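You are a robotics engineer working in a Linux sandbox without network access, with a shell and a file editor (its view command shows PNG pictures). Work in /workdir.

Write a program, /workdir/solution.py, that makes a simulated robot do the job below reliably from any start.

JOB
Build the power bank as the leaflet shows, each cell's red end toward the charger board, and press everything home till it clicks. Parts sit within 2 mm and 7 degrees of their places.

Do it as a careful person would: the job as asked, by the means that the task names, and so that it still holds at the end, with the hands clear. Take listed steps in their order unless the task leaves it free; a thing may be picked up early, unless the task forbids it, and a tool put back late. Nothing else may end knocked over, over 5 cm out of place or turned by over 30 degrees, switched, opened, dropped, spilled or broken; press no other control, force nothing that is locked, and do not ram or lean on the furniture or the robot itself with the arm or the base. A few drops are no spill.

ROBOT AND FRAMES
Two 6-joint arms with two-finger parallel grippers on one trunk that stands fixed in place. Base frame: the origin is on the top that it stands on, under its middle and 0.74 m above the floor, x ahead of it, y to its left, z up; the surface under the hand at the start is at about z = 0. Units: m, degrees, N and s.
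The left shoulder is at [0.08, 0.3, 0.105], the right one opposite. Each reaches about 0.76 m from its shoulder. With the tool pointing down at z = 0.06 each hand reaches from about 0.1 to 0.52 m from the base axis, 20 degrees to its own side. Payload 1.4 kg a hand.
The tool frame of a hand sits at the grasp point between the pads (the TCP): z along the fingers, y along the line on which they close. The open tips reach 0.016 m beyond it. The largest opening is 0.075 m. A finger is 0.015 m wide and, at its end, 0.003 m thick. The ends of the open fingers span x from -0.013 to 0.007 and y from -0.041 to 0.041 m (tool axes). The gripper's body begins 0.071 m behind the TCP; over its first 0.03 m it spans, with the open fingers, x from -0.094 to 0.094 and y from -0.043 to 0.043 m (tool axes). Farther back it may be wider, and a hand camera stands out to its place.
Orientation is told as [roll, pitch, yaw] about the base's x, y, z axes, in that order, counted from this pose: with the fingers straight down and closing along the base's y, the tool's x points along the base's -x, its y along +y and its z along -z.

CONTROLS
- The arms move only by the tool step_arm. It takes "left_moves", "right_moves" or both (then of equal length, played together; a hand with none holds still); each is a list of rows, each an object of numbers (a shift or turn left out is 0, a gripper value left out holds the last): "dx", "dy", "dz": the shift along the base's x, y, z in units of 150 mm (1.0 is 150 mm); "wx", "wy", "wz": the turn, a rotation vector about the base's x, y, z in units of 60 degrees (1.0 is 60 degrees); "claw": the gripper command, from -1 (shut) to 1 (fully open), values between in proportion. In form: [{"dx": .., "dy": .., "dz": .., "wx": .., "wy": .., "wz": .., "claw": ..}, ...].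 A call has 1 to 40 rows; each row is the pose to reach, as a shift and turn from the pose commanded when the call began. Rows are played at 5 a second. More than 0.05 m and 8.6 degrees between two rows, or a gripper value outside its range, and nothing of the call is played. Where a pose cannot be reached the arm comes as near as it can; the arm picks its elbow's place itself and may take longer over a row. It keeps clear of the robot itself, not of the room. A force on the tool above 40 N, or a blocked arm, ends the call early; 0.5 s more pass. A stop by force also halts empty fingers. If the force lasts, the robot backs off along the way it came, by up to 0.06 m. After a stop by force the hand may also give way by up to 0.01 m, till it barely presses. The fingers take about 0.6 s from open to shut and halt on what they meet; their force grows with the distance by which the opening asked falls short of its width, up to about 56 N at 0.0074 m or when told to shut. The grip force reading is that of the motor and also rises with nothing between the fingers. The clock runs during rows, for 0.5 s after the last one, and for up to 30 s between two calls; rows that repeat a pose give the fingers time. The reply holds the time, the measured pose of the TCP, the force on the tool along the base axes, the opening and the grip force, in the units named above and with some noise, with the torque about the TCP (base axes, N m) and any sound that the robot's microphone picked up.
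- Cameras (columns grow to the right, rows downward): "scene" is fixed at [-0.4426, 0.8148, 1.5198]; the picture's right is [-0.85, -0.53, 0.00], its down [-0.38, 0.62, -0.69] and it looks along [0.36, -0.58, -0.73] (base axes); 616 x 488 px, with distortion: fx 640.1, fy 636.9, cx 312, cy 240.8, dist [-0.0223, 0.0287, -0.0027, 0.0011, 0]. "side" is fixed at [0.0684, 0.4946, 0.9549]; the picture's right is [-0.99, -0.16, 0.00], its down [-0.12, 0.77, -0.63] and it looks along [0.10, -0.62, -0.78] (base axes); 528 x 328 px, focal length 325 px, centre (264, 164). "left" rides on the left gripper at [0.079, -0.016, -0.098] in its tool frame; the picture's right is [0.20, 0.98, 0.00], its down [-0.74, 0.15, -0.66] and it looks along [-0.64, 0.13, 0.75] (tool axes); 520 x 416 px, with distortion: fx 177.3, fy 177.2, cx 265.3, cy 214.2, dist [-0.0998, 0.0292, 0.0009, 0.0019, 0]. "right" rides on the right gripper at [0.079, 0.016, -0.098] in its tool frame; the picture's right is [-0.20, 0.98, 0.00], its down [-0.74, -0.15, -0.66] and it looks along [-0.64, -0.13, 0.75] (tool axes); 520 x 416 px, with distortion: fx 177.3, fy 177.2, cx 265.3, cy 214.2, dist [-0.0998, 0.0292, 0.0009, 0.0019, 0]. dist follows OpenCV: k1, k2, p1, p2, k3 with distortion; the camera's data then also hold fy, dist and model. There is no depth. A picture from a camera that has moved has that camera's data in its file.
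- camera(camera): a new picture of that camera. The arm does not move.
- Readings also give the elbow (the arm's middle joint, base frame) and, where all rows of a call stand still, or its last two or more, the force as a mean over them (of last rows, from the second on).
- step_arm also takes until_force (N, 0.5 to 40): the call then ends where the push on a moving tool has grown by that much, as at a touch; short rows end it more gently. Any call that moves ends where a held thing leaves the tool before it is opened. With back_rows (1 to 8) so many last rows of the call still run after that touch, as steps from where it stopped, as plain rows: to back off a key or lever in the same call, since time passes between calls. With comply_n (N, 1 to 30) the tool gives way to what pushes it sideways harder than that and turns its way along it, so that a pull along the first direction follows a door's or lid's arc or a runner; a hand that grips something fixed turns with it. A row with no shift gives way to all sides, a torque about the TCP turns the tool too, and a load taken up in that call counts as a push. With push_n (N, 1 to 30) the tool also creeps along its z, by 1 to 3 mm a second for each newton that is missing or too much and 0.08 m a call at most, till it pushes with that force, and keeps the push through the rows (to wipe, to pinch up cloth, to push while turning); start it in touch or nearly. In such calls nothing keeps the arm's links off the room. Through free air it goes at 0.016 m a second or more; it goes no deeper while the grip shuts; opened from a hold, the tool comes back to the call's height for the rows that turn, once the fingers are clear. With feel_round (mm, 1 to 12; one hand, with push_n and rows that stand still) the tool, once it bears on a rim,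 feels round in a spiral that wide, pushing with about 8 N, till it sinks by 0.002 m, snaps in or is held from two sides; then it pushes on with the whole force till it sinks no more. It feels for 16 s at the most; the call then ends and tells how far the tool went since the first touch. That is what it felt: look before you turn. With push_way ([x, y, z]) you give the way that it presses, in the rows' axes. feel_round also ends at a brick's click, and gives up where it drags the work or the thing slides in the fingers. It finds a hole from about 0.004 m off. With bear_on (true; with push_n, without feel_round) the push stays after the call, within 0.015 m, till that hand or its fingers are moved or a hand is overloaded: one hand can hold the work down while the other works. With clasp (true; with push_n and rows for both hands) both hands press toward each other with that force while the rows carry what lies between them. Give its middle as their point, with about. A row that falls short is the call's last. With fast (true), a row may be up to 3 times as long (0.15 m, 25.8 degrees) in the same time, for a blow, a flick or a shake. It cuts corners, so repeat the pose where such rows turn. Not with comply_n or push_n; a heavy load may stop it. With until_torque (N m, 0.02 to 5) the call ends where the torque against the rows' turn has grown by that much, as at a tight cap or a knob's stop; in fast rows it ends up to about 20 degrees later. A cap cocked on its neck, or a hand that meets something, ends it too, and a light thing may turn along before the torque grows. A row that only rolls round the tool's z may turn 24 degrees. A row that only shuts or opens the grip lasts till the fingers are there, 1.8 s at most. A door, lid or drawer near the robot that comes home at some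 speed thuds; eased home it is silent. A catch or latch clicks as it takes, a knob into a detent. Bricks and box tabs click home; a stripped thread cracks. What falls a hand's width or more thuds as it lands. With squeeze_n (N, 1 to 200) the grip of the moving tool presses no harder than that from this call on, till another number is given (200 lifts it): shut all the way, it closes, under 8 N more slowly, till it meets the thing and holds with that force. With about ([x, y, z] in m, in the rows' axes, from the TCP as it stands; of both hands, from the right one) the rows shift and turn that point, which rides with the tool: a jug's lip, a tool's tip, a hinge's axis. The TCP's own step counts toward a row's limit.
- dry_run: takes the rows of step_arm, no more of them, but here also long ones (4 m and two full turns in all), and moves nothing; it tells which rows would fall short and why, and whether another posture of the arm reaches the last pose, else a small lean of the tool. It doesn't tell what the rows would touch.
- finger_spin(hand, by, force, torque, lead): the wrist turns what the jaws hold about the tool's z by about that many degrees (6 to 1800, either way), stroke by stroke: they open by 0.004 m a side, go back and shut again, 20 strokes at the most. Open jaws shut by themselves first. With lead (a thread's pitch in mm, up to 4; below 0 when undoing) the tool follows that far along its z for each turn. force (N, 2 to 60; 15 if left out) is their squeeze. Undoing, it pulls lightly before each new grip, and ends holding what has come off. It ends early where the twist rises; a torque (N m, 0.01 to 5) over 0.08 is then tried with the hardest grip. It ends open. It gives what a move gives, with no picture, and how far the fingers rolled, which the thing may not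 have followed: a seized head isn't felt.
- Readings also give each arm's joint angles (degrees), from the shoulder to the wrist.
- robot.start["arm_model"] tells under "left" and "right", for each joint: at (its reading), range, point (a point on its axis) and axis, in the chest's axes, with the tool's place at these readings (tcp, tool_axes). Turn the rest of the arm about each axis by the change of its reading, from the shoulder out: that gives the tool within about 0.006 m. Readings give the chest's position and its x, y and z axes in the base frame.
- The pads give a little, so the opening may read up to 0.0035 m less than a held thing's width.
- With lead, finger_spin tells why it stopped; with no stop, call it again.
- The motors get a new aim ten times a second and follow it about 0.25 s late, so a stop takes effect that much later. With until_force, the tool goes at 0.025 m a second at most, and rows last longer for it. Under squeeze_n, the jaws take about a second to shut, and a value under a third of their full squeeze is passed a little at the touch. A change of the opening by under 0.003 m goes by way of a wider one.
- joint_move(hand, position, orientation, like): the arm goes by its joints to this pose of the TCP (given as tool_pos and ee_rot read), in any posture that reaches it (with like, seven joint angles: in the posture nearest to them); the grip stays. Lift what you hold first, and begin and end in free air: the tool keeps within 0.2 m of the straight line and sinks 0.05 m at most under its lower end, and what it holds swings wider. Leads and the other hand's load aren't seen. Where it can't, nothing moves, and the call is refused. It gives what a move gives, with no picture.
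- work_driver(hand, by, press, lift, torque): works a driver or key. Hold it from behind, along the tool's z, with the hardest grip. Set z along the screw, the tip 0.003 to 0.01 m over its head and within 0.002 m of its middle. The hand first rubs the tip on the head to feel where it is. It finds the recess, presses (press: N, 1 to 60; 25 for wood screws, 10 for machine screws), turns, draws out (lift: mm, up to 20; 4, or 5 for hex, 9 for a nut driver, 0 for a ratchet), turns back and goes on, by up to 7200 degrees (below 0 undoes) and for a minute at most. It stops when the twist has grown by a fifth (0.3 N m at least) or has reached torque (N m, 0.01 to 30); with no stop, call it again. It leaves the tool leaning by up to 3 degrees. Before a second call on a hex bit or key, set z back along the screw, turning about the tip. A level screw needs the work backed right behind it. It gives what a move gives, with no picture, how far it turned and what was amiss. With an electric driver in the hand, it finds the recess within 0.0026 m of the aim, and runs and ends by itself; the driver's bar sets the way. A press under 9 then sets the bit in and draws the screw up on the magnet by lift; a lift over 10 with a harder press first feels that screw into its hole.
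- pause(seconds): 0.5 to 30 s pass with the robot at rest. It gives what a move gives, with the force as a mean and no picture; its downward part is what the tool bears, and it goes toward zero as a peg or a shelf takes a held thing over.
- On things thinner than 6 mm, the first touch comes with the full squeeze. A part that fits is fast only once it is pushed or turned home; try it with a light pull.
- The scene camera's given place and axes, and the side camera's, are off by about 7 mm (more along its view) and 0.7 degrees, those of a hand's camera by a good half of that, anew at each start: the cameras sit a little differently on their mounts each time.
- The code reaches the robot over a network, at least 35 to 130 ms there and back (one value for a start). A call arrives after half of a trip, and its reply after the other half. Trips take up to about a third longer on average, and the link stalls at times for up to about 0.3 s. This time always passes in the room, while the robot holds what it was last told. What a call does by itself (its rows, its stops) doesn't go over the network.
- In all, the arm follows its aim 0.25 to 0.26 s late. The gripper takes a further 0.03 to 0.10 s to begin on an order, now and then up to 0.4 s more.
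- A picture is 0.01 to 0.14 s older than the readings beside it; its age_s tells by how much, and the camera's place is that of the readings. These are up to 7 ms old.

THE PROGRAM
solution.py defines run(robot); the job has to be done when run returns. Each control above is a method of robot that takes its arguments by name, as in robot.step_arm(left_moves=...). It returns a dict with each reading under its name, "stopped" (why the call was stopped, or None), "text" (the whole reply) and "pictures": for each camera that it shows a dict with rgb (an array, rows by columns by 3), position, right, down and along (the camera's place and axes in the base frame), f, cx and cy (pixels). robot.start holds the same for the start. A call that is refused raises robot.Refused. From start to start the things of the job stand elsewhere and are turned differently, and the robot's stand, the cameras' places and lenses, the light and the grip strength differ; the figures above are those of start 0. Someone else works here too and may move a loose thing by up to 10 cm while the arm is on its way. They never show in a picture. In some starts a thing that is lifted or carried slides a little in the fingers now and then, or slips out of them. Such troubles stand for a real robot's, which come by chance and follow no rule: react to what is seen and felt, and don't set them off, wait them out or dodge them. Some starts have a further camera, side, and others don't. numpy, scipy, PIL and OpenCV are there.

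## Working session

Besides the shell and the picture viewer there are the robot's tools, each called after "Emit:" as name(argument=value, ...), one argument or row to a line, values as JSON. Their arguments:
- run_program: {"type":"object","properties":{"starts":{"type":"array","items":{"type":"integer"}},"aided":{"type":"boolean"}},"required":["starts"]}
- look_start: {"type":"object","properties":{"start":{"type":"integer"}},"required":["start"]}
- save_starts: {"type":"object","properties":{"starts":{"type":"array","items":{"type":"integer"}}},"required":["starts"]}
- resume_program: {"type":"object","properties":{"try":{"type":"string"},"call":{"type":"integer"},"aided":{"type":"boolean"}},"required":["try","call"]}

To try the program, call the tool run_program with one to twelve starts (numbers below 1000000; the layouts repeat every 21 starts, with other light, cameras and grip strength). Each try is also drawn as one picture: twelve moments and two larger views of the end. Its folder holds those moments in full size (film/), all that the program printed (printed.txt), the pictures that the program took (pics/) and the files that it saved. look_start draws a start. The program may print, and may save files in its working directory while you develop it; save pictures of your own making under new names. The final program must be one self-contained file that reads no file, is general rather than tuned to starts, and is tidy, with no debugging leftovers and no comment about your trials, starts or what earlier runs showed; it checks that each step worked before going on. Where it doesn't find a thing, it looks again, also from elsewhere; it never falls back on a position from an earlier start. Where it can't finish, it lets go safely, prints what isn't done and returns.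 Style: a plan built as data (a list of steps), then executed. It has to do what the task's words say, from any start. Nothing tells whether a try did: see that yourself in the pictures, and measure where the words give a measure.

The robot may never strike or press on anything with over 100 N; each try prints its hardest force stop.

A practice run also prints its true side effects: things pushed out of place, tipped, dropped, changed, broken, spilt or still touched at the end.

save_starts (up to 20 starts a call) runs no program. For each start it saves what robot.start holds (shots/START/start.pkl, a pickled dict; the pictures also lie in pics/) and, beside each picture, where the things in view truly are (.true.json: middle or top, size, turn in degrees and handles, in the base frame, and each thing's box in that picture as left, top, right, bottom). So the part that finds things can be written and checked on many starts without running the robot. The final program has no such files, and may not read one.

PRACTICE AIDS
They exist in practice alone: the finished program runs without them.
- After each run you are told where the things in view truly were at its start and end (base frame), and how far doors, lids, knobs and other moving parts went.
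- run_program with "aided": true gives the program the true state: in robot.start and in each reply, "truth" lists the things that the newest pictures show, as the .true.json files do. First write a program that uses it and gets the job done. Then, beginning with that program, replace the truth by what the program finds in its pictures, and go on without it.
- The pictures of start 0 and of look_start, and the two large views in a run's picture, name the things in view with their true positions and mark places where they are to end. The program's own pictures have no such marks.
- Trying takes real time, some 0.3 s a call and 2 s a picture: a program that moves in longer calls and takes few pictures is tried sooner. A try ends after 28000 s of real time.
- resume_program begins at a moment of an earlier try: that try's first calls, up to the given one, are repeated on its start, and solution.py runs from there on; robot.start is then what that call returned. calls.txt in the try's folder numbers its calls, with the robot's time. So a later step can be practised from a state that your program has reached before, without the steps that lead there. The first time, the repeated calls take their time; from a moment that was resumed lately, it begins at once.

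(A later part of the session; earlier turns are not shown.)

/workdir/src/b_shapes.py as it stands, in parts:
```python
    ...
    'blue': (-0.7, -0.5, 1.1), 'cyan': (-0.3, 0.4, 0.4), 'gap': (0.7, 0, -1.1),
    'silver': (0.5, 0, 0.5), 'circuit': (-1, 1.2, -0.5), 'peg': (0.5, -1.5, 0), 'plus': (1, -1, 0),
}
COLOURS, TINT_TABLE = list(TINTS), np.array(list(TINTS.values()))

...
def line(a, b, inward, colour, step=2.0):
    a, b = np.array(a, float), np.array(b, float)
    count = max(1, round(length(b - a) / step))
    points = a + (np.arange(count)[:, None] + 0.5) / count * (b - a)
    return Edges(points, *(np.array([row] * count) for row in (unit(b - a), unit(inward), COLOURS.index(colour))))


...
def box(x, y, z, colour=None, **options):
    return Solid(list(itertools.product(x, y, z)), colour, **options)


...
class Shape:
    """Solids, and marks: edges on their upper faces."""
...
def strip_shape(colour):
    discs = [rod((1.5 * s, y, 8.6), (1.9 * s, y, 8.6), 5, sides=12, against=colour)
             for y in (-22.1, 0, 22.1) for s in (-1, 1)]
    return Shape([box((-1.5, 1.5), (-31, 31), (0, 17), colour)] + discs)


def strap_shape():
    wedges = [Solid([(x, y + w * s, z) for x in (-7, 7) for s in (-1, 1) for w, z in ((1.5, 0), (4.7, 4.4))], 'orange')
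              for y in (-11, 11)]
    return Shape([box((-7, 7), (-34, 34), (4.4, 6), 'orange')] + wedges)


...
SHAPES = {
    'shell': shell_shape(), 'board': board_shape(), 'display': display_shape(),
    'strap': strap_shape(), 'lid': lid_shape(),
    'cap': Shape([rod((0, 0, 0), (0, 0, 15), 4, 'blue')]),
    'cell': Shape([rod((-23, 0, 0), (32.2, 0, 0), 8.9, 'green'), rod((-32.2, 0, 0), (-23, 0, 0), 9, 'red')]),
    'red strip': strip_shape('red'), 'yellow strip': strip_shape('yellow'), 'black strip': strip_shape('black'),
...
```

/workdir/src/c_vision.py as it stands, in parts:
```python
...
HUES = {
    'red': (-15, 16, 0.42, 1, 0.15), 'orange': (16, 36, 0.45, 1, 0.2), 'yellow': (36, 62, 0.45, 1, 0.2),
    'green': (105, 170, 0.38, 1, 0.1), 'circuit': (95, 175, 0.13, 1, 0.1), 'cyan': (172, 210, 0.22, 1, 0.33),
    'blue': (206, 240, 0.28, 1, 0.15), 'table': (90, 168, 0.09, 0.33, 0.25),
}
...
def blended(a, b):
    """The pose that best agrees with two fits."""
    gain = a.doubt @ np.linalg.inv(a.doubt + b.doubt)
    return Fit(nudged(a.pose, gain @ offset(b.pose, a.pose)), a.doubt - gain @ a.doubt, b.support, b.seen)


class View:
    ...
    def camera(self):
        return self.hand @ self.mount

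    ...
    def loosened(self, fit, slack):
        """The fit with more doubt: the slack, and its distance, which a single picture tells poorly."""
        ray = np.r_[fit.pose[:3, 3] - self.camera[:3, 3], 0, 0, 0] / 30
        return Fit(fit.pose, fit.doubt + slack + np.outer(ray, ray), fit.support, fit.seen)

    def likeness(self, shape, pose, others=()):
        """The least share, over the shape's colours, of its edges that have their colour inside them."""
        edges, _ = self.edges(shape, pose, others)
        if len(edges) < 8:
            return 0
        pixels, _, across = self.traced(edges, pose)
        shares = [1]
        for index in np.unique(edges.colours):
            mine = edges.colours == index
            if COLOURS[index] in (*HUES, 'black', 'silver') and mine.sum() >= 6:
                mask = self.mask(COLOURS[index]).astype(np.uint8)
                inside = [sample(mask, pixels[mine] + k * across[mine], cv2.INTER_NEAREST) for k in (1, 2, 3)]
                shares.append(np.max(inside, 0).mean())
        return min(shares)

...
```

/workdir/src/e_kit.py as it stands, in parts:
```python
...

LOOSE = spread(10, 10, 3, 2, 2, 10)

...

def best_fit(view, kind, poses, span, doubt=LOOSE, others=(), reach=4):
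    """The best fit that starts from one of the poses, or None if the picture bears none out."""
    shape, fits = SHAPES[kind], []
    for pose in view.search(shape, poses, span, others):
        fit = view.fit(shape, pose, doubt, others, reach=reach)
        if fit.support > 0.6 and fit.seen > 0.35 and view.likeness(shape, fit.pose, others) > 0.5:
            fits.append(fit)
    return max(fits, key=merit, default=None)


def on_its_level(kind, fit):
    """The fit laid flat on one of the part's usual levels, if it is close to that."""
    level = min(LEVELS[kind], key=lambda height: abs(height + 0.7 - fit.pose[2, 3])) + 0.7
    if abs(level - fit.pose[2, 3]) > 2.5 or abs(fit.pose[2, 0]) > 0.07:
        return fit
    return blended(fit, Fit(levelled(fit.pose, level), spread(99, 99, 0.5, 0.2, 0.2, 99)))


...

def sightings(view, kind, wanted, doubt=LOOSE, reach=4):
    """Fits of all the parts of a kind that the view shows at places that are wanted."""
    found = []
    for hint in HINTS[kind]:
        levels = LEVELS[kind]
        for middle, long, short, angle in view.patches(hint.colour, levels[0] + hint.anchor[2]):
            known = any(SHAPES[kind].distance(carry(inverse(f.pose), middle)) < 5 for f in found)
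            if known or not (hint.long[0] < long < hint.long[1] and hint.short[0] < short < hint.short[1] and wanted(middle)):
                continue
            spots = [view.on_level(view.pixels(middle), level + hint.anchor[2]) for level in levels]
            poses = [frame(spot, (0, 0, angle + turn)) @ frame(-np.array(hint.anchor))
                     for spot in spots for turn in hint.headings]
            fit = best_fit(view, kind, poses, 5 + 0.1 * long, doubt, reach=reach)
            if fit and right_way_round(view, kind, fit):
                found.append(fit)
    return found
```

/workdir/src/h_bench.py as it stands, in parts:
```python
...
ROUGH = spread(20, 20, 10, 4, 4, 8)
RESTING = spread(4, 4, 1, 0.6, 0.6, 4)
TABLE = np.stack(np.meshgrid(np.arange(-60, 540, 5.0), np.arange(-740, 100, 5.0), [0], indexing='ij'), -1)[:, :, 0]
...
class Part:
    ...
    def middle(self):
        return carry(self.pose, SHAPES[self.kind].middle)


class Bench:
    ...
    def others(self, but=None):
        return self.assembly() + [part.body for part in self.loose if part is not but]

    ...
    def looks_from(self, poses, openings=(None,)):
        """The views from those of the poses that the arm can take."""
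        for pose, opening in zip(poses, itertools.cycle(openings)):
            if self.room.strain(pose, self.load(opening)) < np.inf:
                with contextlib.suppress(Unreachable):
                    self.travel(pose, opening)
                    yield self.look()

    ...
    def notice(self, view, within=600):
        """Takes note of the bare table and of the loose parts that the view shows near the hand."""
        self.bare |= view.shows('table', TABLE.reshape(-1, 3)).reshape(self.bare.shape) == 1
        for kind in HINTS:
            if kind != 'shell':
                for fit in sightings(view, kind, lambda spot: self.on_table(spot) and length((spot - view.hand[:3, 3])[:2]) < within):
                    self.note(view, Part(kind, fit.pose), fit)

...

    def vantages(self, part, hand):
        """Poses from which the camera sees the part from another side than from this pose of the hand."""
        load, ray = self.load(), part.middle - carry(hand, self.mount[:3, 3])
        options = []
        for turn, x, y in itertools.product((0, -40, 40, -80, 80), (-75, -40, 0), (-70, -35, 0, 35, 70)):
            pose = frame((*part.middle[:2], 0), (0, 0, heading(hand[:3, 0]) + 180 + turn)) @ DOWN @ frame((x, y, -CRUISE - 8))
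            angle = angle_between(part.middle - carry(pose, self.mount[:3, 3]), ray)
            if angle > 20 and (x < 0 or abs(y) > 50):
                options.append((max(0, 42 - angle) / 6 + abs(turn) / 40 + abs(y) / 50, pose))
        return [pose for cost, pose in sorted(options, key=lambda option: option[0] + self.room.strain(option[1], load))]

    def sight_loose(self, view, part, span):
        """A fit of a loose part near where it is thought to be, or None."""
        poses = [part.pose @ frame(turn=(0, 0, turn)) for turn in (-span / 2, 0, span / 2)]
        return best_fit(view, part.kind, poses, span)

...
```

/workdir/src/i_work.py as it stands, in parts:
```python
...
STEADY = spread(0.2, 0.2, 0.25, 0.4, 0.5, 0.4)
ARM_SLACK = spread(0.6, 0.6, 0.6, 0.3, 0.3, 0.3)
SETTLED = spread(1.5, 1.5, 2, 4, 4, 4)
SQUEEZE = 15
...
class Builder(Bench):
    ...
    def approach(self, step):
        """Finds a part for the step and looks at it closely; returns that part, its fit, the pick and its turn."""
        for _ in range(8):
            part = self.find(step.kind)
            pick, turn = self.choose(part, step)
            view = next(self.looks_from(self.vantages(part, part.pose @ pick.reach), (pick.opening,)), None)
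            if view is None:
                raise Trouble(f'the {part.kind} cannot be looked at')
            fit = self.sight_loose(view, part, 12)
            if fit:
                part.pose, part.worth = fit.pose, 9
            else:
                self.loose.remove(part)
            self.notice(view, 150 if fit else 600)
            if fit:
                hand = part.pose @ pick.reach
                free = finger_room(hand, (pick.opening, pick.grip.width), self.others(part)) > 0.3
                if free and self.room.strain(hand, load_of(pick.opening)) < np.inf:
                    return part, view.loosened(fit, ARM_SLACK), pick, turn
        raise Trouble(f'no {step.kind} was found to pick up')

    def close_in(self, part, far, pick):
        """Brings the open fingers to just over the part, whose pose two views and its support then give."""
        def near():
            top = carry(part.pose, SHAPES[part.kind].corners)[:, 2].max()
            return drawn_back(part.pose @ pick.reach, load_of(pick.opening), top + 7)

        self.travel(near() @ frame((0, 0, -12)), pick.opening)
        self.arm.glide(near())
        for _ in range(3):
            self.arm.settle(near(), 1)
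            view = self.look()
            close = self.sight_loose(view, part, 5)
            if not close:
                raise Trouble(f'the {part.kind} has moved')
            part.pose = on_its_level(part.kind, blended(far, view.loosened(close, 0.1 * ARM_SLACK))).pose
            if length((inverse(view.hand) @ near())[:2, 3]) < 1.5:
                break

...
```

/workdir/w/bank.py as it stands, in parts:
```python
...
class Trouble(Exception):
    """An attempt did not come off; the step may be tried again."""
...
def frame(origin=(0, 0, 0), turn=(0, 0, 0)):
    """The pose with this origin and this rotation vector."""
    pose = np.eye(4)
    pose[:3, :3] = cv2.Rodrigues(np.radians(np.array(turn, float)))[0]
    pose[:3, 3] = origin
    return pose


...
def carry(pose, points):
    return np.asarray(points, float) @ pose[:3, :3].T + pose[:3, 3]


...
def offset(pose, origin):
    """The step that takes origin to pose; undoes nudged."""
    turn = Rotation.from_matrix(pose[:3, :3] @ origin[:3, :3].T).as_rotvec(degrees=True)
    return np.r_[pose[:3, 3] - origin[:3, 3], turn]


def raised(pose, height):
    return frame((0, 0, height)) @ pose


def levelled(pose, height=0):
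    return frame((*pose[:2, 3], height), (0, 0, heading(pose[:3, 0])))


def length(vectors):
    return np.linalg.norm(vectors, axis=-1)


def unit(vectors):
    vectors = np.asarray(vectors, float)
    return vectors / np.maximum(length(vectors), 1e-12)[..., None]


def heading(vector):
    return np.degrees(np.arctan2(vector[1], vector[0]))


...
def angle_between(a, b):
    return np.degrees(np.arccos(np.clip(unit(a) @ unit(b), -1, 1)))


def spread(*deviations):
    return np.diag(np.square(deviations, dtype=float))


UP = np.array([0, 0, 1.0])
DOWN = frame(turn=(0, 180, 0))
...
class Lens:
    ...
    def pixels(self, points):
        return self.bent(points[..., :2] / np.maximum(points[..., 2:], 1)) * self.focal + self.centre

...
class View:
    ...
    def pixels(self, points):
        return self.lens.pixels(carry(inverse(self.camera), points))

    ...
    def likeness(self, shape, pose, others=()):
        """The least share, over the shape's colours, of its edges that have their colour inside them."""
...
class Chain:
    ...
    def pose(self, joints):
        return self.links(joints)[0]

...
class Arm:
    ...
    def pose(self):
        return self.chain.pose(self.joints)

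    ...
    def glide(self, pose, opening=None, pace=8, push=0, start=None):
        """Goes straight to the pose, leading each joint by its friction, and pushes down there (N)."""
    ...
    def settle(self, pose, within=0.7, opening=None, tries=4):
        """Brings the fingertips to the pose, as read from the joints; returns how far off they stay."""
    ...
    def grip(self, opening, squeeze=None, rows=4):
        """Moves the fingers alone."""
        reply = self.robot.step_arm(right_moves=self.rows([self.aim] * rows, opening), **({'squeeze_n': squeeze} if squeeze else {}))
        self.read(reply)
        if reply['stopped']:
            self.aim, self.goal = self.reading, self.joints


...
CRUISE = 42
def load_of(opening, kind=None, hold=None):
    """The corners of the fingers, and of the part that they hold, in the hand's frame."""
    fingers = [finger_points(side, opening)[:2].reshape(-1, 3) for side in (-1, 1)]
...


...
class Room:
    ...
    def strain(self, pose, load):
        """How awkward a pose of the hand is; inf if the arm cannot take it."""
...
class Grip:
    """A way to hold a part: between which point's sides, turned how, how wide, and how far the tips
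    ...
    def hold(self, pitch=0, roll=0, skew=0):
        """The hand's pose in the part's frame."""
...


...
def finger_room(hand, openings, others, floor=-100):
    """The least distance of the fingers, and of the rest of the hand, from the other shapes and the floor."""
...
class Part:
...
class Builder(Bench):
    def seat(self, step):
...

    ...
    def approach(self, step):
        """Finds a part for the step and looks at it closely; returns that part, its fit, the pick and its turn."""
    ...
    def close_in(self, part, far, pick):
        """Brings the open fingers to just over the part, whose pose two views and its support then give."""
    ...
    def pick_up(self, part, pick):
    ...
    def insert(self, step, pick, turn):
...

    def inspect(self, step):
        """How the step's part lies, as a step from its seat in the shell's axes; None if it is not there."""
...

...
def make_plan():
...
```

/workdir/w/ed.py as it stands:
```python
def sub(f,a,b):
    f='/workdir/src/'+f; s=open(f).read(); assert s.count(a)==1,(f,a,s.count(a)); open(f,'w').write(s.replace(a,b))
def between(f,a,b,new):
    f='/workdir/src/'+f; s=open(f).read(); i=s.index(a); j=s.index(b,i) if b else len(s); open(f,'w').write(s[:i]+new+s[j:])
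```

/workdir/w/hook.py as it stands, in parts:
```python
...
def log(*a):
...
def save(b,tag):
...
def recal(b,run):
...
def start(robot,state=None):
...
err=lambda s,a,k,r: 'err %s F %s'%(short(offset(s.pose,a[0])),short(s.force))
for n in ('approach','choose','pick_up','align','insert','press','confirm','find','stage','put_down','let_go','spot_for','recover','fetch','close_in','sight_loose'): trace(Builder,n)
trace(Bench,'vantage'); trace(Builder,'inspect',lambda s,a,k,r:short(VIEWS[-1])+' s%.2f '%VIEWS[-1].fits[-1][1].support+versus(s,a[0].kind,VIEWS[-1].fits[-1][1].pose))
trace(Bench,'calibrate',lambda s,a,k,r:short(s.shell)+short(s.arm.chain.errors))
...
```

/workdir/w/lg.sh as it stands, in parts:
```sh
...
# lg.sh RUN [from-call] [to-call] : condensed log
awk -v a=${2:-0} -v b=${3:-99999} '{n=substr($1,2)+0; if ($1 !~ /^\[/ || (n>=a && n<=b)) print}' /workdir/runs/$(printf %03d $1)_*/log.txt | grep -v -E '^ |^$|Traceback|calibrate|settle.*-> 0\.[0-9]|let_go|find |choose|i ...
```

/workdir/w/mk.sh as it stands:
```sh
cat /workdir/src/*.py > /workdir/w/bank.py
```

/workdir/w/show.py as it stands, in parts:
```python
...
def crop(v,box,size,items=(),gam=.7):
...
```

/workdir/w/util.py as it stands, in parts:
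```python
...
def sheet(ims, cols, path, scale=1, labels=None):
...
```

```bash
cd /workdir && sh w/lg.sh 25
```

```text
147 glide P(263.8,-243.2,30.0 h-174.2 t0.1) pace=4 push=3 -> True err [ 0.08 -0.09 0.83] F [-0.3 0.3 5.2]
148 glide P(263.8,-243.2,30.0 h-174.2 t0.1) pace=4 push=6 -> True err [ 0.18 -0.1 0.73] F [0.2 1.5 4.8]
149 glide P(263.8,-243.2,30.0 h-174.2 t0.1) pace=4 push=9 -> True err [ 0.28 -0.2 0.54] F [0.6 0.1 8.2]
150 glide P(263.8,-243.2,30.0 h-174.2 t0.1) pace=4 push=13 -> True err [ 0.48 0.11 0.24] F [-0.6 -0.1 11.1]
151 press button cap (0 0 15) (3 6 9 13) -> False 
152 inspect button cap -> [ 0.8 0.24 0.31 0.25 -3.09 0.61] v152 s1.00 EST (-67.9,-11.1,20.5) y1 t3 TRUE (-67.5,-11.0,21.0) y119 t0 foot14
159 sight_loose v159 Fit(P(151.5,-346.1,0.5 h165.3 t1.2) s0.95 v1.00) 
159 approach display Pick(P(1.0,-0.6,9.2 h-90.0 t23.2) y90 w14 o26 c8.2) P(0.0,0.0,0.0 h-0.0 t0.0)) 
164 sight_loose v164 Fit(P(151.7,-346.2,1.1 h165.5 t0.8) s1.00 v1.00) 
165 glide P(150.7,-345.4,9.9 h75.4 t23.2) pace=6 -> True err [ 0.65 -0.31 -0.3] F [ 0.2 -0.1 1.8]
166 grip 0 15 -> None 16.4
167 !! stopped in row 3 (right hand): the held thing left the tool; the commanded pose is now the measured one ['stopped in row 3 (right hand): the held thing left the tool; the commanded po
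167 glide P(150.7,-345.4,19.9 h75.4 t23.2) -> False err [ 0.82 -0.66 -3.31] F [ 0.3 -0.2 2.4]
170 sight_held v170 s0.66 v0.70) held P(-2.0,-0.4,9.4 h-90.2 t15.0) EST (-71.4,0.3,47.6) y-0 t3 TRUE (-71.3,0.5,41.0) y-1 t1 foot33
171 glide P(277.0,-235.8,38.9 h-174.1 t14.8) -> True err [-1.82 -2.55 5.61] F [-0.9 -0.5 4.1]
175 settle P(277.0,-235.8,38.9 h-174.1 t14.8) 0.50 -> 4.32 err [-4.3 -0.42 5.35] F [-0.9 -0.1 4.5]
176 sight_held v176 s0.67 v0.70) held P(-2.1,-0.4,9.4 h-90.2 t15.3) EST (-73.4,-1.5,41.9) y0 t1 TRUE (-72.7,-2.4,36.0) y0 t4 foot28
180 settle P(275.5,-235.4,38.7 h-174.0 t15.0) 0.50 -> 5.16 err [-5.14 -0.36 5.51] F [0.7 0.3 5.2]
181 sight_held v181 s0.68 v0.69) held P(-2.2,-0.5,9.3 h-90.2 t15.7) EST (-74.1,-2.1,42.1) y-0 t1 TRUE (-72.9,-4.4,36.0) y0 t4 foot28
185 settle P(274.1,-234.0,38.6 h-173.6 t15.4) 0.50 -> 5.64 err [-5.64 -0.28 5.46] F [ 1.1 -0.4 4.6]
186 sight_held v186 s0.65 v0.69) held P(-2.3,-0.6,9.3 h-90.2 t16.0) EST (-74.1,-2.7,42.2) y-0 t1 TRUE (-74.0,-4.0,36.0) y-1 t5 foot28
190 settle P(273.0,-232.7,38.8 h-173.4 t15.9) 0.50 -> 6.03 err [-6.02 -0.33 4.99] F [-0.4 0.8 4.6]
191 sight_held v191 s0.62 v0.69) held P(-2.4,-0.6,9.4 h-90.1 t16.3) EST (-73.9,-3.1,41.9) y-0 t1 TRUE (-73.0,-4.1,36.0) y-1 t6 foot28
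192 glide P(272.1,-231.6,22.9 h-173.2 t16.1) pace=4 -> True err [-7.64 0.92 16.02] F [ 3.1 0.5 12.3]
193 grip 16.40 -> None 16.7
195 inspect display -> None v195 s0.40 EST (-74.3,1.3,21.3) y1 t8 TRUE (-75.4,4.2,21.0) y-2 t78 foot9
196 !! None ['heard: snap']
200 glide P(262.5,-234.1,27.3 h-170.1 t0.2) pace=4 push=3 -> True err [ 0.8 1.09 3.79] F [ 1.2 0.4 10. ]
201 glide P(262.5,-234.1,27.3 h-170.1 t0.2) pace=4 push=6 -> True err [ 1.23 1.1 3.81] F [1.2 0. 8.2]
202 glide P(262.5,-234.1,27.3 h-170.1 t0.2) pace=4 push=9 -> True err [ 2.37 1.83 3.44] F [ 1.2 0.5 10.7]
203 glide P(262.5,-234.1,27.3 h-170.1 t0.2) pace=4 push=13 -> True err [ 1.22 2.4 0.93] F [-0.6 0.5 12.9]
204 glide P(262.5,-234.1,27.3 h-170.1 t0.2) pace=4 push=18 -> True err [ 1.12 2.7 0.62] F [ 1.2 0.9 16.5]
205 glide P(262.5,-234.1,27.3 h-170.1 t0.2) pace=4 push=24 -> True err [ 0.99 3.4 0.01] F [ 0.3 1.2 22.4]
206 press display (0 0 15.20) (3 6 9 13 18 24) -> False 
207 inspect display -> None v207 s0.38 EST (-72.1,2.2,17.6) y-6 t3 TRUE (-73.2,1.0,19.0) y-2 t90 foot10
207 === SAVED 3 call 207
210 sight_loose v210 Fit(P(370.1,-116.8,5.5 h-176.0 t2.6) s0.98 v1.00) 
210 approach red strip Pick(P(-0.0,-0.0,14.5 h90.0 t0.0) y90 w3 o15 c1.1) P(0.0,0.0,0.0 h0.0 t0.0)) 
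217 sight_loose v217 Fit(P(372.3,-114.2,3.7 h-175.5 t9.8) s0.66 v1.00) 
218 glide P(369.5,-116.1,20.9 h-85.6 t6.0) pace=6 -> True err [ 0.37 -0.89 -1.11] F [1.5 0.2 0.2]
219 grip 4.30 15 -> None 5.1
220 grip 0 15 -> None 3.4
224 sight_held v224 s0.64 v0.44) held P(-0.2,0.3,14.1 h-89.5 t0.3) EST (-56.9,1.5,47.6) y-0 t1 TRUE (-56.7,1.9,45.0) y1 t0 foot36
230 sight_held v230 s0.58 v0.44) held P(-0.2,0.4,14.1 h-89.4 t0.1) EST (-56.8,0.5,36.0) y-0 t0 TRUE (-55.9,0.7,32.0) y0 t1 foot23
231 glide P(258.9,-256.2,18.4 h-168.1 t0.2) pace=4 -> True err [-0.25 0.2 2.28] F [0.4 0.3 3.9]
232 grip 5.40 -> None 4.6
234 inspect red strip -> [ 1.25 -0.65 -0.61 0.04 -2.94 -0.22] v234 s0.78 EST (-55.2,-0.7,11.8) y-0 t3 TRUE (-55.1,-0.5,12.0) y1 t0 foot4
237 glide P(257.9,-256.2,23.0 h-168.2 t0.2) pace=4 push=3 -> True err [-0.35 -0.17 -0.64] F [-0.1 0.1 4.6]
238 glide P(257.9,-256.2,23.0 h-168.2 t0.2) pace=4 push=6 -> True err [-0.25 0.03 -0.64] F [-0.1 0. 3.9]
239 glide P(257.9,-256.2,23.0 h-168.2 t0.2) pace=4 push=9 -> True err [-0.25 0.03 -0.74] F [0.4 0.3 6.5]
240 glide P(257.9,-256.2,23.0 h-168.2 t0.2) pace=4 push=13 -> True err [-0.15 -0.07 -0.94] F [-0.1 0.6 9.1]
241 glide P(257.9,-256.2,23.0 h-168.2 t0.2) pace=4 push=18 -> True err [-0.07 0.45 -1.25] F [-0.3 0.4 15.6]
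242 glide P(257.9,-256.2,23.0 h-168.2 t0.2) pace=4 push=24 -> True err [-0.21 1.04 -1.66] F [-1. 0.2 20.5]
243 press red strip (0 0 17) (3 6 9 13 18 24) -> False 
244 inspect red strip -> [ 1.41 -1.19 -0.95 0.96 -3.45 -0.03] v244 s0.86 EST (-55.1,-1.3,11.4) y-0 t4 TRUE (-56.3,-0.3,12.0) y0 t0 foot4
244 === SAVED 4 call 244
247 sight_loose v247 Fit(P(416.0,-112.5,6.1 h-175.6 t2.7) s0.92 v1.00) 
247 approach yellow strip Pick(P(-0.0,-0.0,14.5 h90.0 t0.0) y90 w3 o15 c1.2) P(0.0,0.0,0.0 h-0.0 t0.0)) 
253 sight_loose v253 Fit(P(415.1,-112.7,5.8 h-175.6 t1.1) s0.84 v0.83) 
254 glide P(415.2,-112.6,20.3 h-85.5 t0.0) pace=6 -> True err [ 0.31 0.11 1.83] F [-1.9 -0.7 -0.3]
255 grip 4.30 15 -> None 4.8
256 grip 0 15 -> None 3.3
260 sight_held v260 s0.69 v0.47) held P(0.3,0.7,16.6 h-90.3 t1.8) EST (13.5,0.6,49.6) y1 t2 TRUE (12.4,0.4,50.0) y0 t3 foot41
265 sight_held v265 s0.74 v0.47) held P(0.4,0.7,16.6 h-90.6 t2.0) EST (13.4,-0.3,36.7) y0 t0 TRUE (13.9,-1.9,37.0) y-1 t1 foot28
266 glide P(272.6,-325.1,20.8 h-168.8 t1.9) pace=4 -> True err [0.21 0.38 0.12] F [ 0.3 -0.8 1.4]
267 grip 5.40 -> None 6.6
269 inspect yellow strip -> [ 1.17 -0.87 -0.51 1.26 -3.07 -0.56] v269 s0.66 EST (14.7,-1.0,11.9) y-1 t3 TRUE (13.1,-0.5,12.0) y0 t0 foot4
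272 glide P(271.2,-324.8,23.2 h-168.6 t0.1) pace=4 push=3 -> True err [ 0.36 0.08 -0.85] F [0.8 0.2 3.9]
273 glide P(271.2,-324.8,23.2 h-168.6 t0.1) pace=4 push=6 -> True err [ 0.56 0.08 -0.94] F [ 0.9 -0.6 4.2]
274 glide P(271.2,-324.8,23.2 h-168.6 t0.1) pace=4 push=9 -> True err [ 0.58 0.11 -1.13] F [-0.2 0. 6.9]
275 glide P(271.2,-324.8,23.2 h-168.6 t0.1) pace=4 push=13 -> True err [ 0.58 0.43 -1.33] F [0. 0.4 9.8]
276 glide P(271.2,-324.8,23.2 h-168.6 t0.1) pace=4 push=18 -> True err [ 0.68 0.63 -1.63] F [-1.2 -0.5 13.8]
277 glide P(271.2,-324.8,23.2 h-168.6 t0.1) pace=4 push=24 -> True err [ 0.78 1.14 -1.93] F [ 0.7 0.1 18.5]
278 press yellow strip (0 0 17) (3 6 9 13 18 24) -> False 
279 inspect yellow strip -> [ 2.58 -0.41 0.46 0.96 -9.07 -0.11] v279 s0.62 EST (15.2,-0.5,12.8) y-0 t9 TRUE (13.1,-0.5,12.0) y0 t0 foot4
279 === SAVED 5 call 279
282 sight_loose v282 Fit(P(461.3,-109.9,6.0 h-174.5 t13.3) s0.73 v1.00) 
282 approach black strip Pick(P(-0.0,-0.0,14.5 h90.0 t0.0) y90 w3 o15 c1.8) P(0.0,0.0,0.0 h-0.0 t0.0)) 
287 sight_loose v287 Fit(P(465.4,-107.6,4.6 h-176.1 t17.9) s0.61 v1.00) 
290 sight_loose v290 None 
290 close_in black strip@P(461.3,-109.9,6.0 h-174.5 t13.3) Fit(P(461.3,-109.9,6.0 h-174.5 t13.3) s0.73 v1.00) Pick(P(-0.0,-0.0,14.5 h90.0 t0.0) y90 w3 o15 c1.8) TROUBLE the black strip has m
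bank.Trouble: the black strip has moved
```

```bash
cd /workdir
cat > solution.py <<'E'
import sys; sys.path.insert(0,'/workdir/w')
from hook import *
@guarded
def run(robot):
    b=start(robot,'022_start15/state_0.pkl'); recal(b,'022_start15'); b.arm.snaps=b.arm.pops=0
    plan=make_plan(); a=b.arm
    def press(step,point,top):
        now, load = a.pose, load_of(0)
        hands = [b.seat(step) @ Grip(point, yaw, 0, -2).hold(0) for yaw in range(0, 360, 90)]
        hand=min(hands,key=lambda h:b.room.strain(h,load)+length(offset(h,now)[3:])/60)
        a.glide(raised(hand,8),0); a.settle(raised(hand,8),1); s=a.snaps
        for d in np.arange(3,-top/.65,-2.5):
            a.glide(raised(hand,d),pace=4); log('    depth',d,'z %.1f'%(a.pose[2,3]-hand[2,3]),'F',a.force)
            if a.snaps>s: break
        a.glide(raised(hand,20))
    for k,step in list(enumerate(plan))[:5]:
        part, far, pick, turn = b.approach(step)
        b.close_in(part, far, pick)
        b.pick_up(part, pick)
        b.insert(step, pick, turn)
        b.inspect(step); save(b,'%da'%(k+1))
        press(step,step.presses[0],(14,12,20,30,30)[k])
        b.inspect(step); b.seated.append(Part(step.kind, frame(step.place))); save(b,str(k+1))
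E
```

```text
(no output)
```

Emit:
resume_program(
  try="022_start15",
  call=63,
  aided=true,
)

```text
start 15: the program ran to its end; ended at 64 s after 8 calls; force stops 0; side effects: none; picture: runs/026_start15/film.png
truly, at the start (base frame, m): white bank shell middle [0.29, -0.206, 0.012], turned -89.0 degrees; red contact strip middle [0.339, -0.027, 0.014], turned 3.0 degrees; yellow contact strip middle [0.385, -0.025, 0.014], turned 3.0 degrees; black contact strip middle [0.431, -0.022, 0.014], turned 3.0 degrees; charger board middle [0.251, -0.007, 0.018], turned -87.0 degrees; level display middle [0.194, -0.151, 0.008], turned -171.0 degrees; blue button cap middle [0.473, -0.053, 0.008], turned 88.0 degrees; round green cell middle [0.17, -0.569, 0.009], turned 134.0 degrees; round green cell middle [0.155, -0.05, 0.009], turned 82.0 degrees; round green cell middle [0.311, -0.322, 0.009], turned -145.0 degrees; round green cell middle [0.192, -0.31, 0.009], turned -151.0 degrees; round green cell middle [0.491, -0.402, 0.009], turned 110.0 degrees; round green cell middle [0.489, -0.52, 0.009], turned -102.0 degrees; orange cell strap middle [0.271, -0.546, 0.013], turned -110.0 degrees; orange cell strap middle [0.366, -0.579, 0.013], turned -110.0 degrees; blue bank lid middle [0.415, -0.217, 0.019], turned -112.0 degrees
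truly, at the end (base frame, m): white bank shell middle [0.29, -0.206, 0.012], turned -89.0 degrees; red contact strip middle [0.339, -0.027, 0.014], turned 3.0 degrees; yellow contact strip middle [0.385, -0.025, 0.014], turned 3.0 degrees; black contact strip middle [0.431, -0.022, 0.014], turned 3.0 degrees; charger board middle [0.251, -0.007, 0.018], turned -87.0 degrees; level display middle [0.194, -0.151, 0.008], turned -171.0 degrees; blue button cap middle [0.473, -0.053, 0.008], turned 88.0 degrees; round green cell middle [0.17, -0.569, 0.009], turned 134.0 degrees; round green cell middle [0.155, -0.05, 0.009], turned 82.0 degrees; round green cell middle [0.311, -0.322, 0.009], turned -145.0 degrees; round green cell middle [0.192, -0.31, 0.009], turned -151.0 degrees; round green cell middle [0.491, -0.402, 0.009], turned 110.0 degrees; round green cell middle [0.489, -0.52, 0.009], turned -102.0 degrees; blue bank lid middle [0.415, -0.217, 0.019], turned -112.0 degrees; black parts rest middle [0.331, -0.028, 0.007], turned -87.0 degrees; teal back cover middle [0.42, 0.34, 0.018], turned -90.0 degrees
Traceback (most recent call last):
  File "/workdir/w/hook.py", line 95, in run
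    try: f(robot)
         ~^^^^^^^
  File "solution.py", line 18, in run
    b.close_in(part, far, pick)
    ~~~~~~~~~~^^^^^^^^^^^^^^^^^
  File "/workdir/w/hook.py", line 40, in g
    try: r=f(self,*a,**k)
           ~^^^^^^^^^^^^^
  File "/workdir/w/bank.py", line 1446, in close_in
    raise Trouble(f'the {part.kind} has moved')
bank.Trouble: the board has moved

calls 71 sim 64 real 8 cpu 3
```

```bash
cd /workdir && sh w/lg.sh 26 | grep -v 'glide.*pace=4 -> True'
```

```text
66 sight_loose v66 Fit(P(244.4,-7.1,16.9 h-86.5 t1.0) s0.93 v1.00) 
66 approach charger board Pick(P(-3.0,0.0,5.7 h-0.0 t0.0) y180 w55 o67 c0.6) P(0.0,0.0,0.0 h-0.0 t0.0)) 
71 sight_loose v71 None 
71 close_in board@P(244.4,-7.1,16.9 h-86.5 t1.0) Fit(P(244.4,-7.1,16.9 h-86.5 t1.0) s0.93 v1.00) Pick(P(-3.0,0.0,5.7 h-0.0 t0.0) y180 w55 o67 c0.6) TROUBLE the board has moved
bank.Trouble: the board has moved
```

```bash
cd /workdir && cat > w/t21.py <<'E'
from show import *
ims=[]
for run,n,kind in ((26,66,'board'),(26,71,'board'),(23,77,'board'),(25,217,'red strip'),(25,282,'black strip'),(25,287,'black strip')):
    v=load(run,n); fs=[f for k,f in v.fits if k==kind]; f=max(fs[:3],key=merit); print(n,[(round(g.support,2),round(g.seen,2),round(v.likeness(SHAPES[kind],g.pose),2)) for g in fs[:3]])
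    c=v.pixels(carry(f.pose,[SHAPES[kind].middle]))[0].astype(int); h=55; box=(c[0]-h,max(c[1]-h,0),c[0]+h,max(c[1]-h,0)+2*h)
    ims.append(crop(v,box,500,[(SHAPES[kind],f.pose)]))
sheet(ims,3,'w/a.png')
E
python w/t21.py
```

```text
66 [(np.float64(0.93), np.float64(1.0), np.float64(0.97)), (np.float64(0.93), np.float64(1.0), np.float64(0.97)), (np.float64(0.93), np.float64(1.0), np.float64(0.97))]
71 [(np.float64(0.74), np.float64(1.0), np.float64(0.5)), (np.float64(0.74), np.float64(1.0), np.float64(0.5)), (np.float64(0.75), np.float64(1.0), np.float64(0.5))]
77 [(np.float64(0.72), np.float64(1.0), np.float64(0.69)), (np.float64(0.71), np.float64(1.0), np.float64(0.69)), (np.float64(0.7), np.float64(1.0), np.float64(0.69))]
217 [(np.float64(0.66), np.float64(1.0), np.float64(0.83)), (np.float64(0.65), np.float64(1.0), np.float64(0.82)), (np.float64(0.54), np.float64(1.0), np.float64(0.87))]
282 [(np.float64(0.73), np.float64(1.0), 1), (np.float64(0.73), np.float64(1.0), 1), (np.float64(0.59), np.float64(1.0), np.float64(0.99))]
287 [(np.float64(0.4), np.float64(1.0), 1), (np.float64(0.52), np.float64(1.0), 1), (np.float64(0.61), np.float64(1.0), 1)]
```

View /workdir/w/a.png

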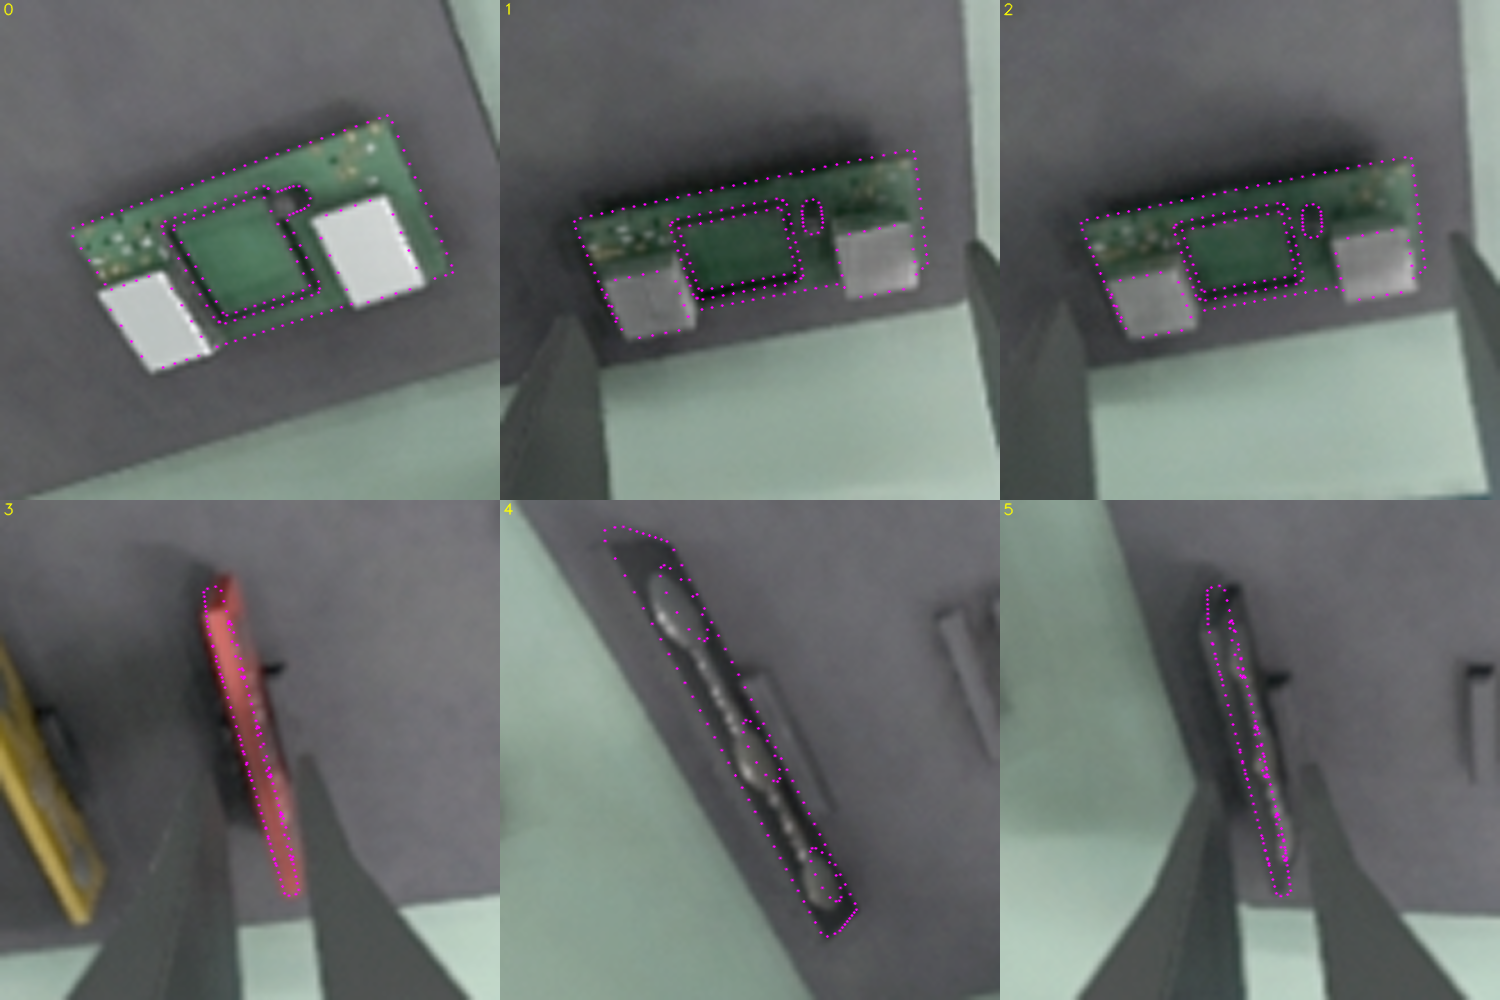

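```bash
cd /workdir && cat > /tmp/e.py <<'E'
import sys; sys.path.insert(0,'w')
from ed import *
sub('b_shapes.py',"""    return Shape([box((-1.5, 1.5), (-31, 31), (0, 17), colour)] + discs)""",
"""    flanks = [box((1.5 * s, 1.55 * s), (-31, 31), (0, 16.7), 'flank') for s in (-1, 1) if colour == 'black']
    return Shape([box((-1.5, 1.5), (-31, 31), (0, 17), colour, step=3 if flanks else 2)] + discs + flanks)""")
sub('b_shapes.py',"'plus': (1, -1, 0),\n","'plus': (1, -1, 0),\n    'flank': (-0.8, -1, -0.8),\n")
sub('c_vision.py',"(*HUES, 'black', 'silver')","(*HUES, 'black')")
sub('e_kit.py',"LOOSE = spread(10, 10, 3, 2, 2, 10)","LOOSE = spread(10, 10, 3, 0.3, 0.3, 10)\nTILTED = spread(10, 10, 4, 3, 3, 10)")
sub('e_kit.py',"def best_fit(view, kind, poses, span, doubt=LOOSE, others=(), reach=4):","def best_fit(view, kind, poses, span, doubt=None, others=(), reach=4):")
sub('e_kit.py',"    shape, fits = SHAPES[kind], []\n","    shape, fits = SHAPES[kind], []\n    doubt = (TILTED if kind == 'cell' else LOOSE) if doubt is None else doubt\n")
sub('e_kit.py',"wanted, doubt=LOOSE,","wanted, doubt=None,")
between('h_bench.py','    def vantages(self','    def sight_loose','''    def vantages(self, part, hand, eyes):
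        """Poses near this one of the hand from which the camera sees the part otherwise than from these eyes."""
        load, options = self.load(), []
        for turn, x, y in itertools.product((0, -40, 40, -80, 80), (-75, -40, 0, 30), (-80, -50, -16, 20, 50)):
            pose = frame((*part.middle[:2], 0), (0, 0, heading(hand[:3, 0]) + 180 + turn)) @ DOWN @ frame((x, y, -CRUISE - 8))
            ray = unit(part.middle - carry(pose, self.mount[:3, 3]))
            angle = min(angle_between(part.middle - eye, ray) for eye in eyes)
            edgewise = 'strip' in part.kind and abs(ray @ part.pose[:3, 0]) < 0.3
            if angle > 15 and (x < 0 or abs(y) > 40):
                options.append((max(0, 30 - angle) / 4 + abs(turn) / 30 + length((x, y)) / 80 + 3 * edgewise, pose))
        options = sorted(options, key=lambda option: option[0])[:60]
        return [pose for cost, pose in sorted(options, key=lambda option: option[0] + self.room.strain(option[1], load))]

    def locate(self, part, hand, opening):
        """Looks at a loose part from two sides; returns its fit, or forgets the part if it is not there."""
        eyes, fits = [carry(hand, self.mount[:3, 3])], []
        for _ in range(3):
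            view = next(self.looks_from(self.vantages(part, hand, eyes), (opening,)), None)
            if view is None:
                raise Trouble(f'the {part.kind} cannot be looked at')
            eyes.append(view.camera[:3, 3])
            if fit := self.sight_loose(view, part, 6 if fits else 12):
                fits.append(view.loosened(fit, ARM_SLACK))
                part.pose, part.worth = fit.pose, 9
            if len(fits) == 2:
                fit = on_its_level(part.kind, blended(*fits))
                part.pose = fit.pose
                self.notice(view, 150)
                return fit
            if not fits and len(eyes) > 2:
                break
        self.loose.remove(part)
        self.notice(view)
        return None

''')
sub('h_bench.py',"RESTING = ","ARM_SLACK = spread(0.6, 0.6, 0.6, 0.3, 0.3, 0.3)\nRESTING = ")
sub('i_work.py',"ARM_SLACK = spread(0.6, 0.6, 0.6, 0.3, 0.3, 0.3)\n","")
between('i_work.py','            view = next(self.looks_from(self.vantages','        raise Trouble(f\'no {step.kind} was','''            if fit := self.locate(part, part.pose @ pick.reach, pick.opening):
                hand = part.pose @ pick.reach
                free = finger_room(hand, (pick.opening, pick.grip.width), self.others(part)) > 0.3
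                if free and self.room.strain(hand, load_of(pick.opening)) < np.inf:
                    return part, fit, pick, turn
''')
between('i_work.py','            close = self.sight_loose','            if length((inverse','''            close = view.fit(SHAPES[part.kind], far.pose, far.doubt + ARM_SLACK * (1, 1, 0.1, 0, 0, 1), reach=3)
            if close.support < 0.45:
                raise Trouble(f'the {part.kind} has moved')
            part.pose = close.pose
''')
E
python /tmp/e.py; sh w/mk.sh; sed -i "s/trace(Bench,'vantage');/trace(Bench,'locate');/" w/hook.py; cat > w/t21.py <<'E'
from show import *
ims=[]
for run,n,kind in ((25,210,'red strip'),(25,217,'red strip'),(25,253,'yellow strip'),(25,282,'black strip'),(25,287,'black strip'),(25,290,'black strip')):
    v=load(run,n); fs=[f for k,f in v.fits if k==kind]; f=max(fs[:3],key=merit); p=levelled(f.pose,5.7)
    f=best_fit(v,kind,[p@frame(turn=(0,0,t)) for t in (-3,0,3)],8) or v.fit(SHAPES[kind],p,LOOSE); print(n,f.pose[:3,3],f.support,angle_between(f.pose[:3,2],UP))
    c=v.pixels(carry(f.pose,[SHAPES[kind].middle]))[0].astype(int); h=55; box=(c[0]-h,max(c[1]-h,0),c[0]+h,max(c[1]-h,0)+2*h)
    ims.append(crop(v,box,500,[(SHAPES[kind],f.pose)]))
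sheet(ims,3,'w/a.png')
E
python w/t21.py
```

```text
210 [ 369.32 -116.7     5.92] 0.9354838709677419 0.1652156514218896
217 [ 369.41 -115.4     4.21] 0.7627118644067796 0.16760199947630605
253 [ 415.26 -112.23    5.17] 0.8269230769230769 0.15867428189818325
282 [ 460.34 -109.6     7.29] 0.6519337016574586 0.05052375582827449
287 [ 465.82 -106.18    6.27] 0.593939393939394 0.05145344097921321
290 [ 463.72 -107.84   13.67] 0.532258064516129 0.15481701067873305
```

View /workdir/w/a.png

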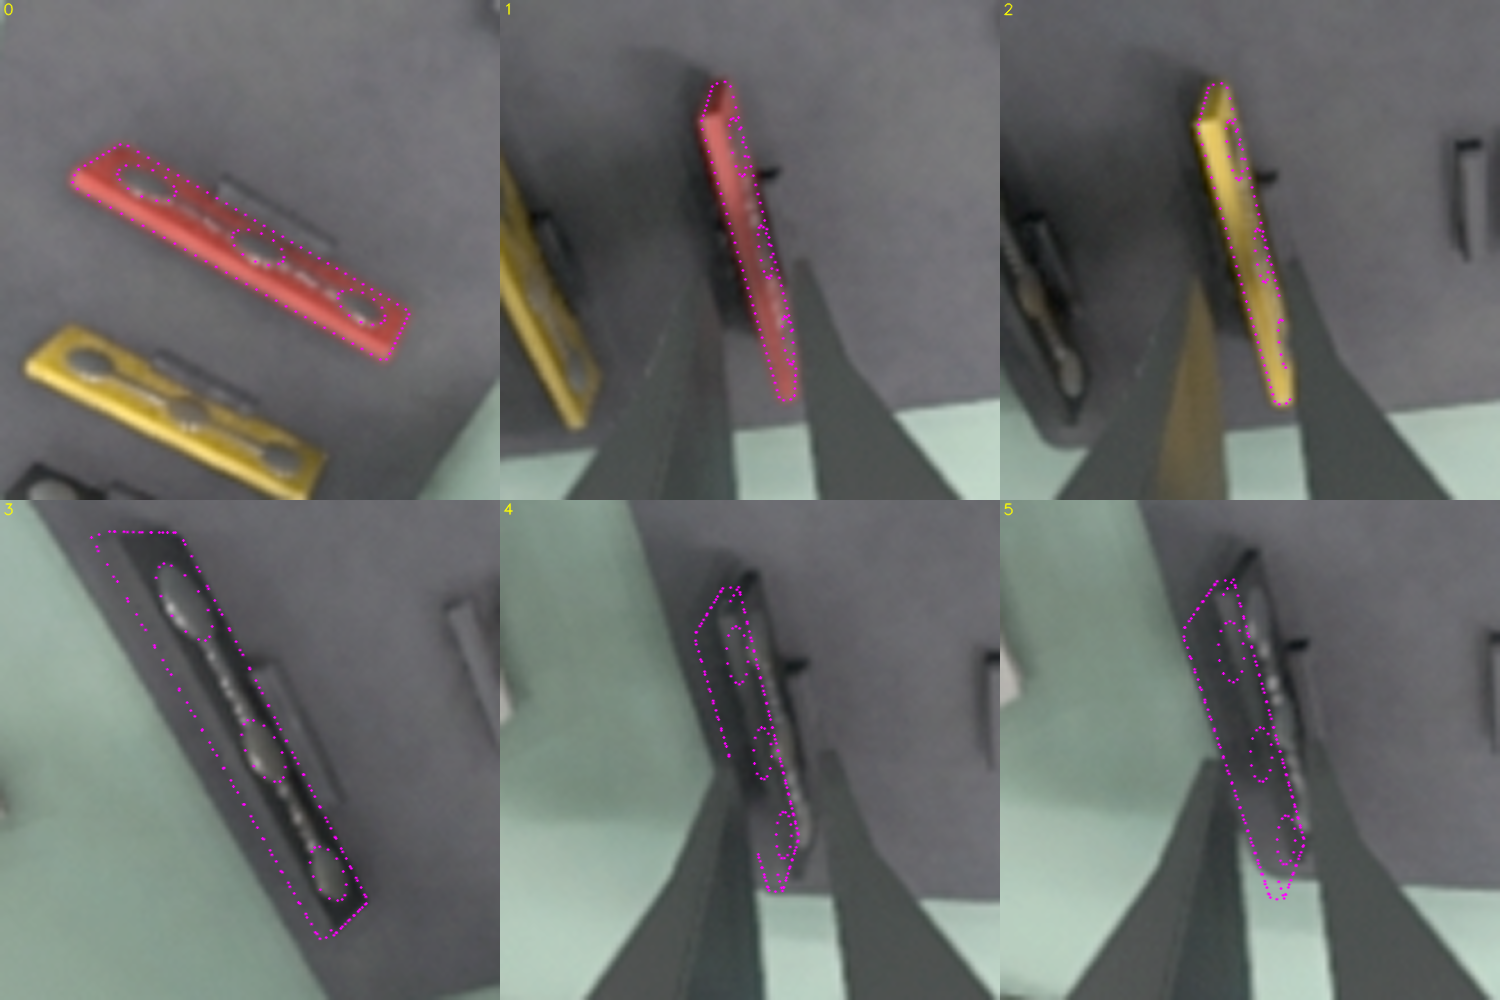

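```bash
cd /workdir && cat > /tmp/e.py <<'E'
import sys; sys.path.insert(0,'w')
from ed import *
between('b_shapes.py',"    flanks = ","\n\ndef strap_shape","""    brows = [line((1.5 * s, -30, 16.7), (1.5 * s, 30, 16.7), -UP, colour, 1.5) for s in (-1, 1) if colour == 'black']
    return Shape([box((-1.5, 1.5), (-31, 31), (0, 17), colour)] + discs, brows)
""")
sub('b_shapes.py',"    'flank': (-0.8, -1, -0.8),\n","")
sub('i_work.py',"""            if close.support < 0.45:
                raise Trouble(f'the {part.kind} has moved')
            part.pose = close.pose
""","""            if close.support < 0.3:
                raise Trouble(f'the {part.kind} has moved')
            if close.support > 0.68:
                part.pose = close.pose
""")
E
python /tmp/e.py; sh w/mk.sh; python w/t21.py; sed -i "s/^trace(Bench,'locate');/trace(Builder,'close_in',lambda s,a,k,r:'END '+short(VIEWS[-1].fits[-1][1])); trace(Bench,'locate');/; s/,'close_in','sight_loose')/,'sight_loose')/" w/hook.py; sed -i "s/|close_in.\*None|/|/; s/s\/(sight_loose v/s\/close_in .*END\/close_in\/; s\/locate .*->\/locate\/; s\/(sight_loose v/" w/lg.sh
```

```text
210 [ 369.32 -116.7     5.92] 0.9354838709677419 0.1652156514218896
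217 [ 369.41 -115.4     4.21] 0.7627118644067796 0.16760199947630605
253 [ 415.26 -112.23    5.17] 0.8269230769230769 0.15867428189818325
282 [ 460.24 -109.58    6.99] 0.6225490196078431 0.19650976375627993
287 [ 463.35 -109.55   10.34] 0.43157894736842106 0.07830537830662654
290 [ 465.55 -105.76   10.2 ] 0.47058823529411764 0.12036430569231849
```

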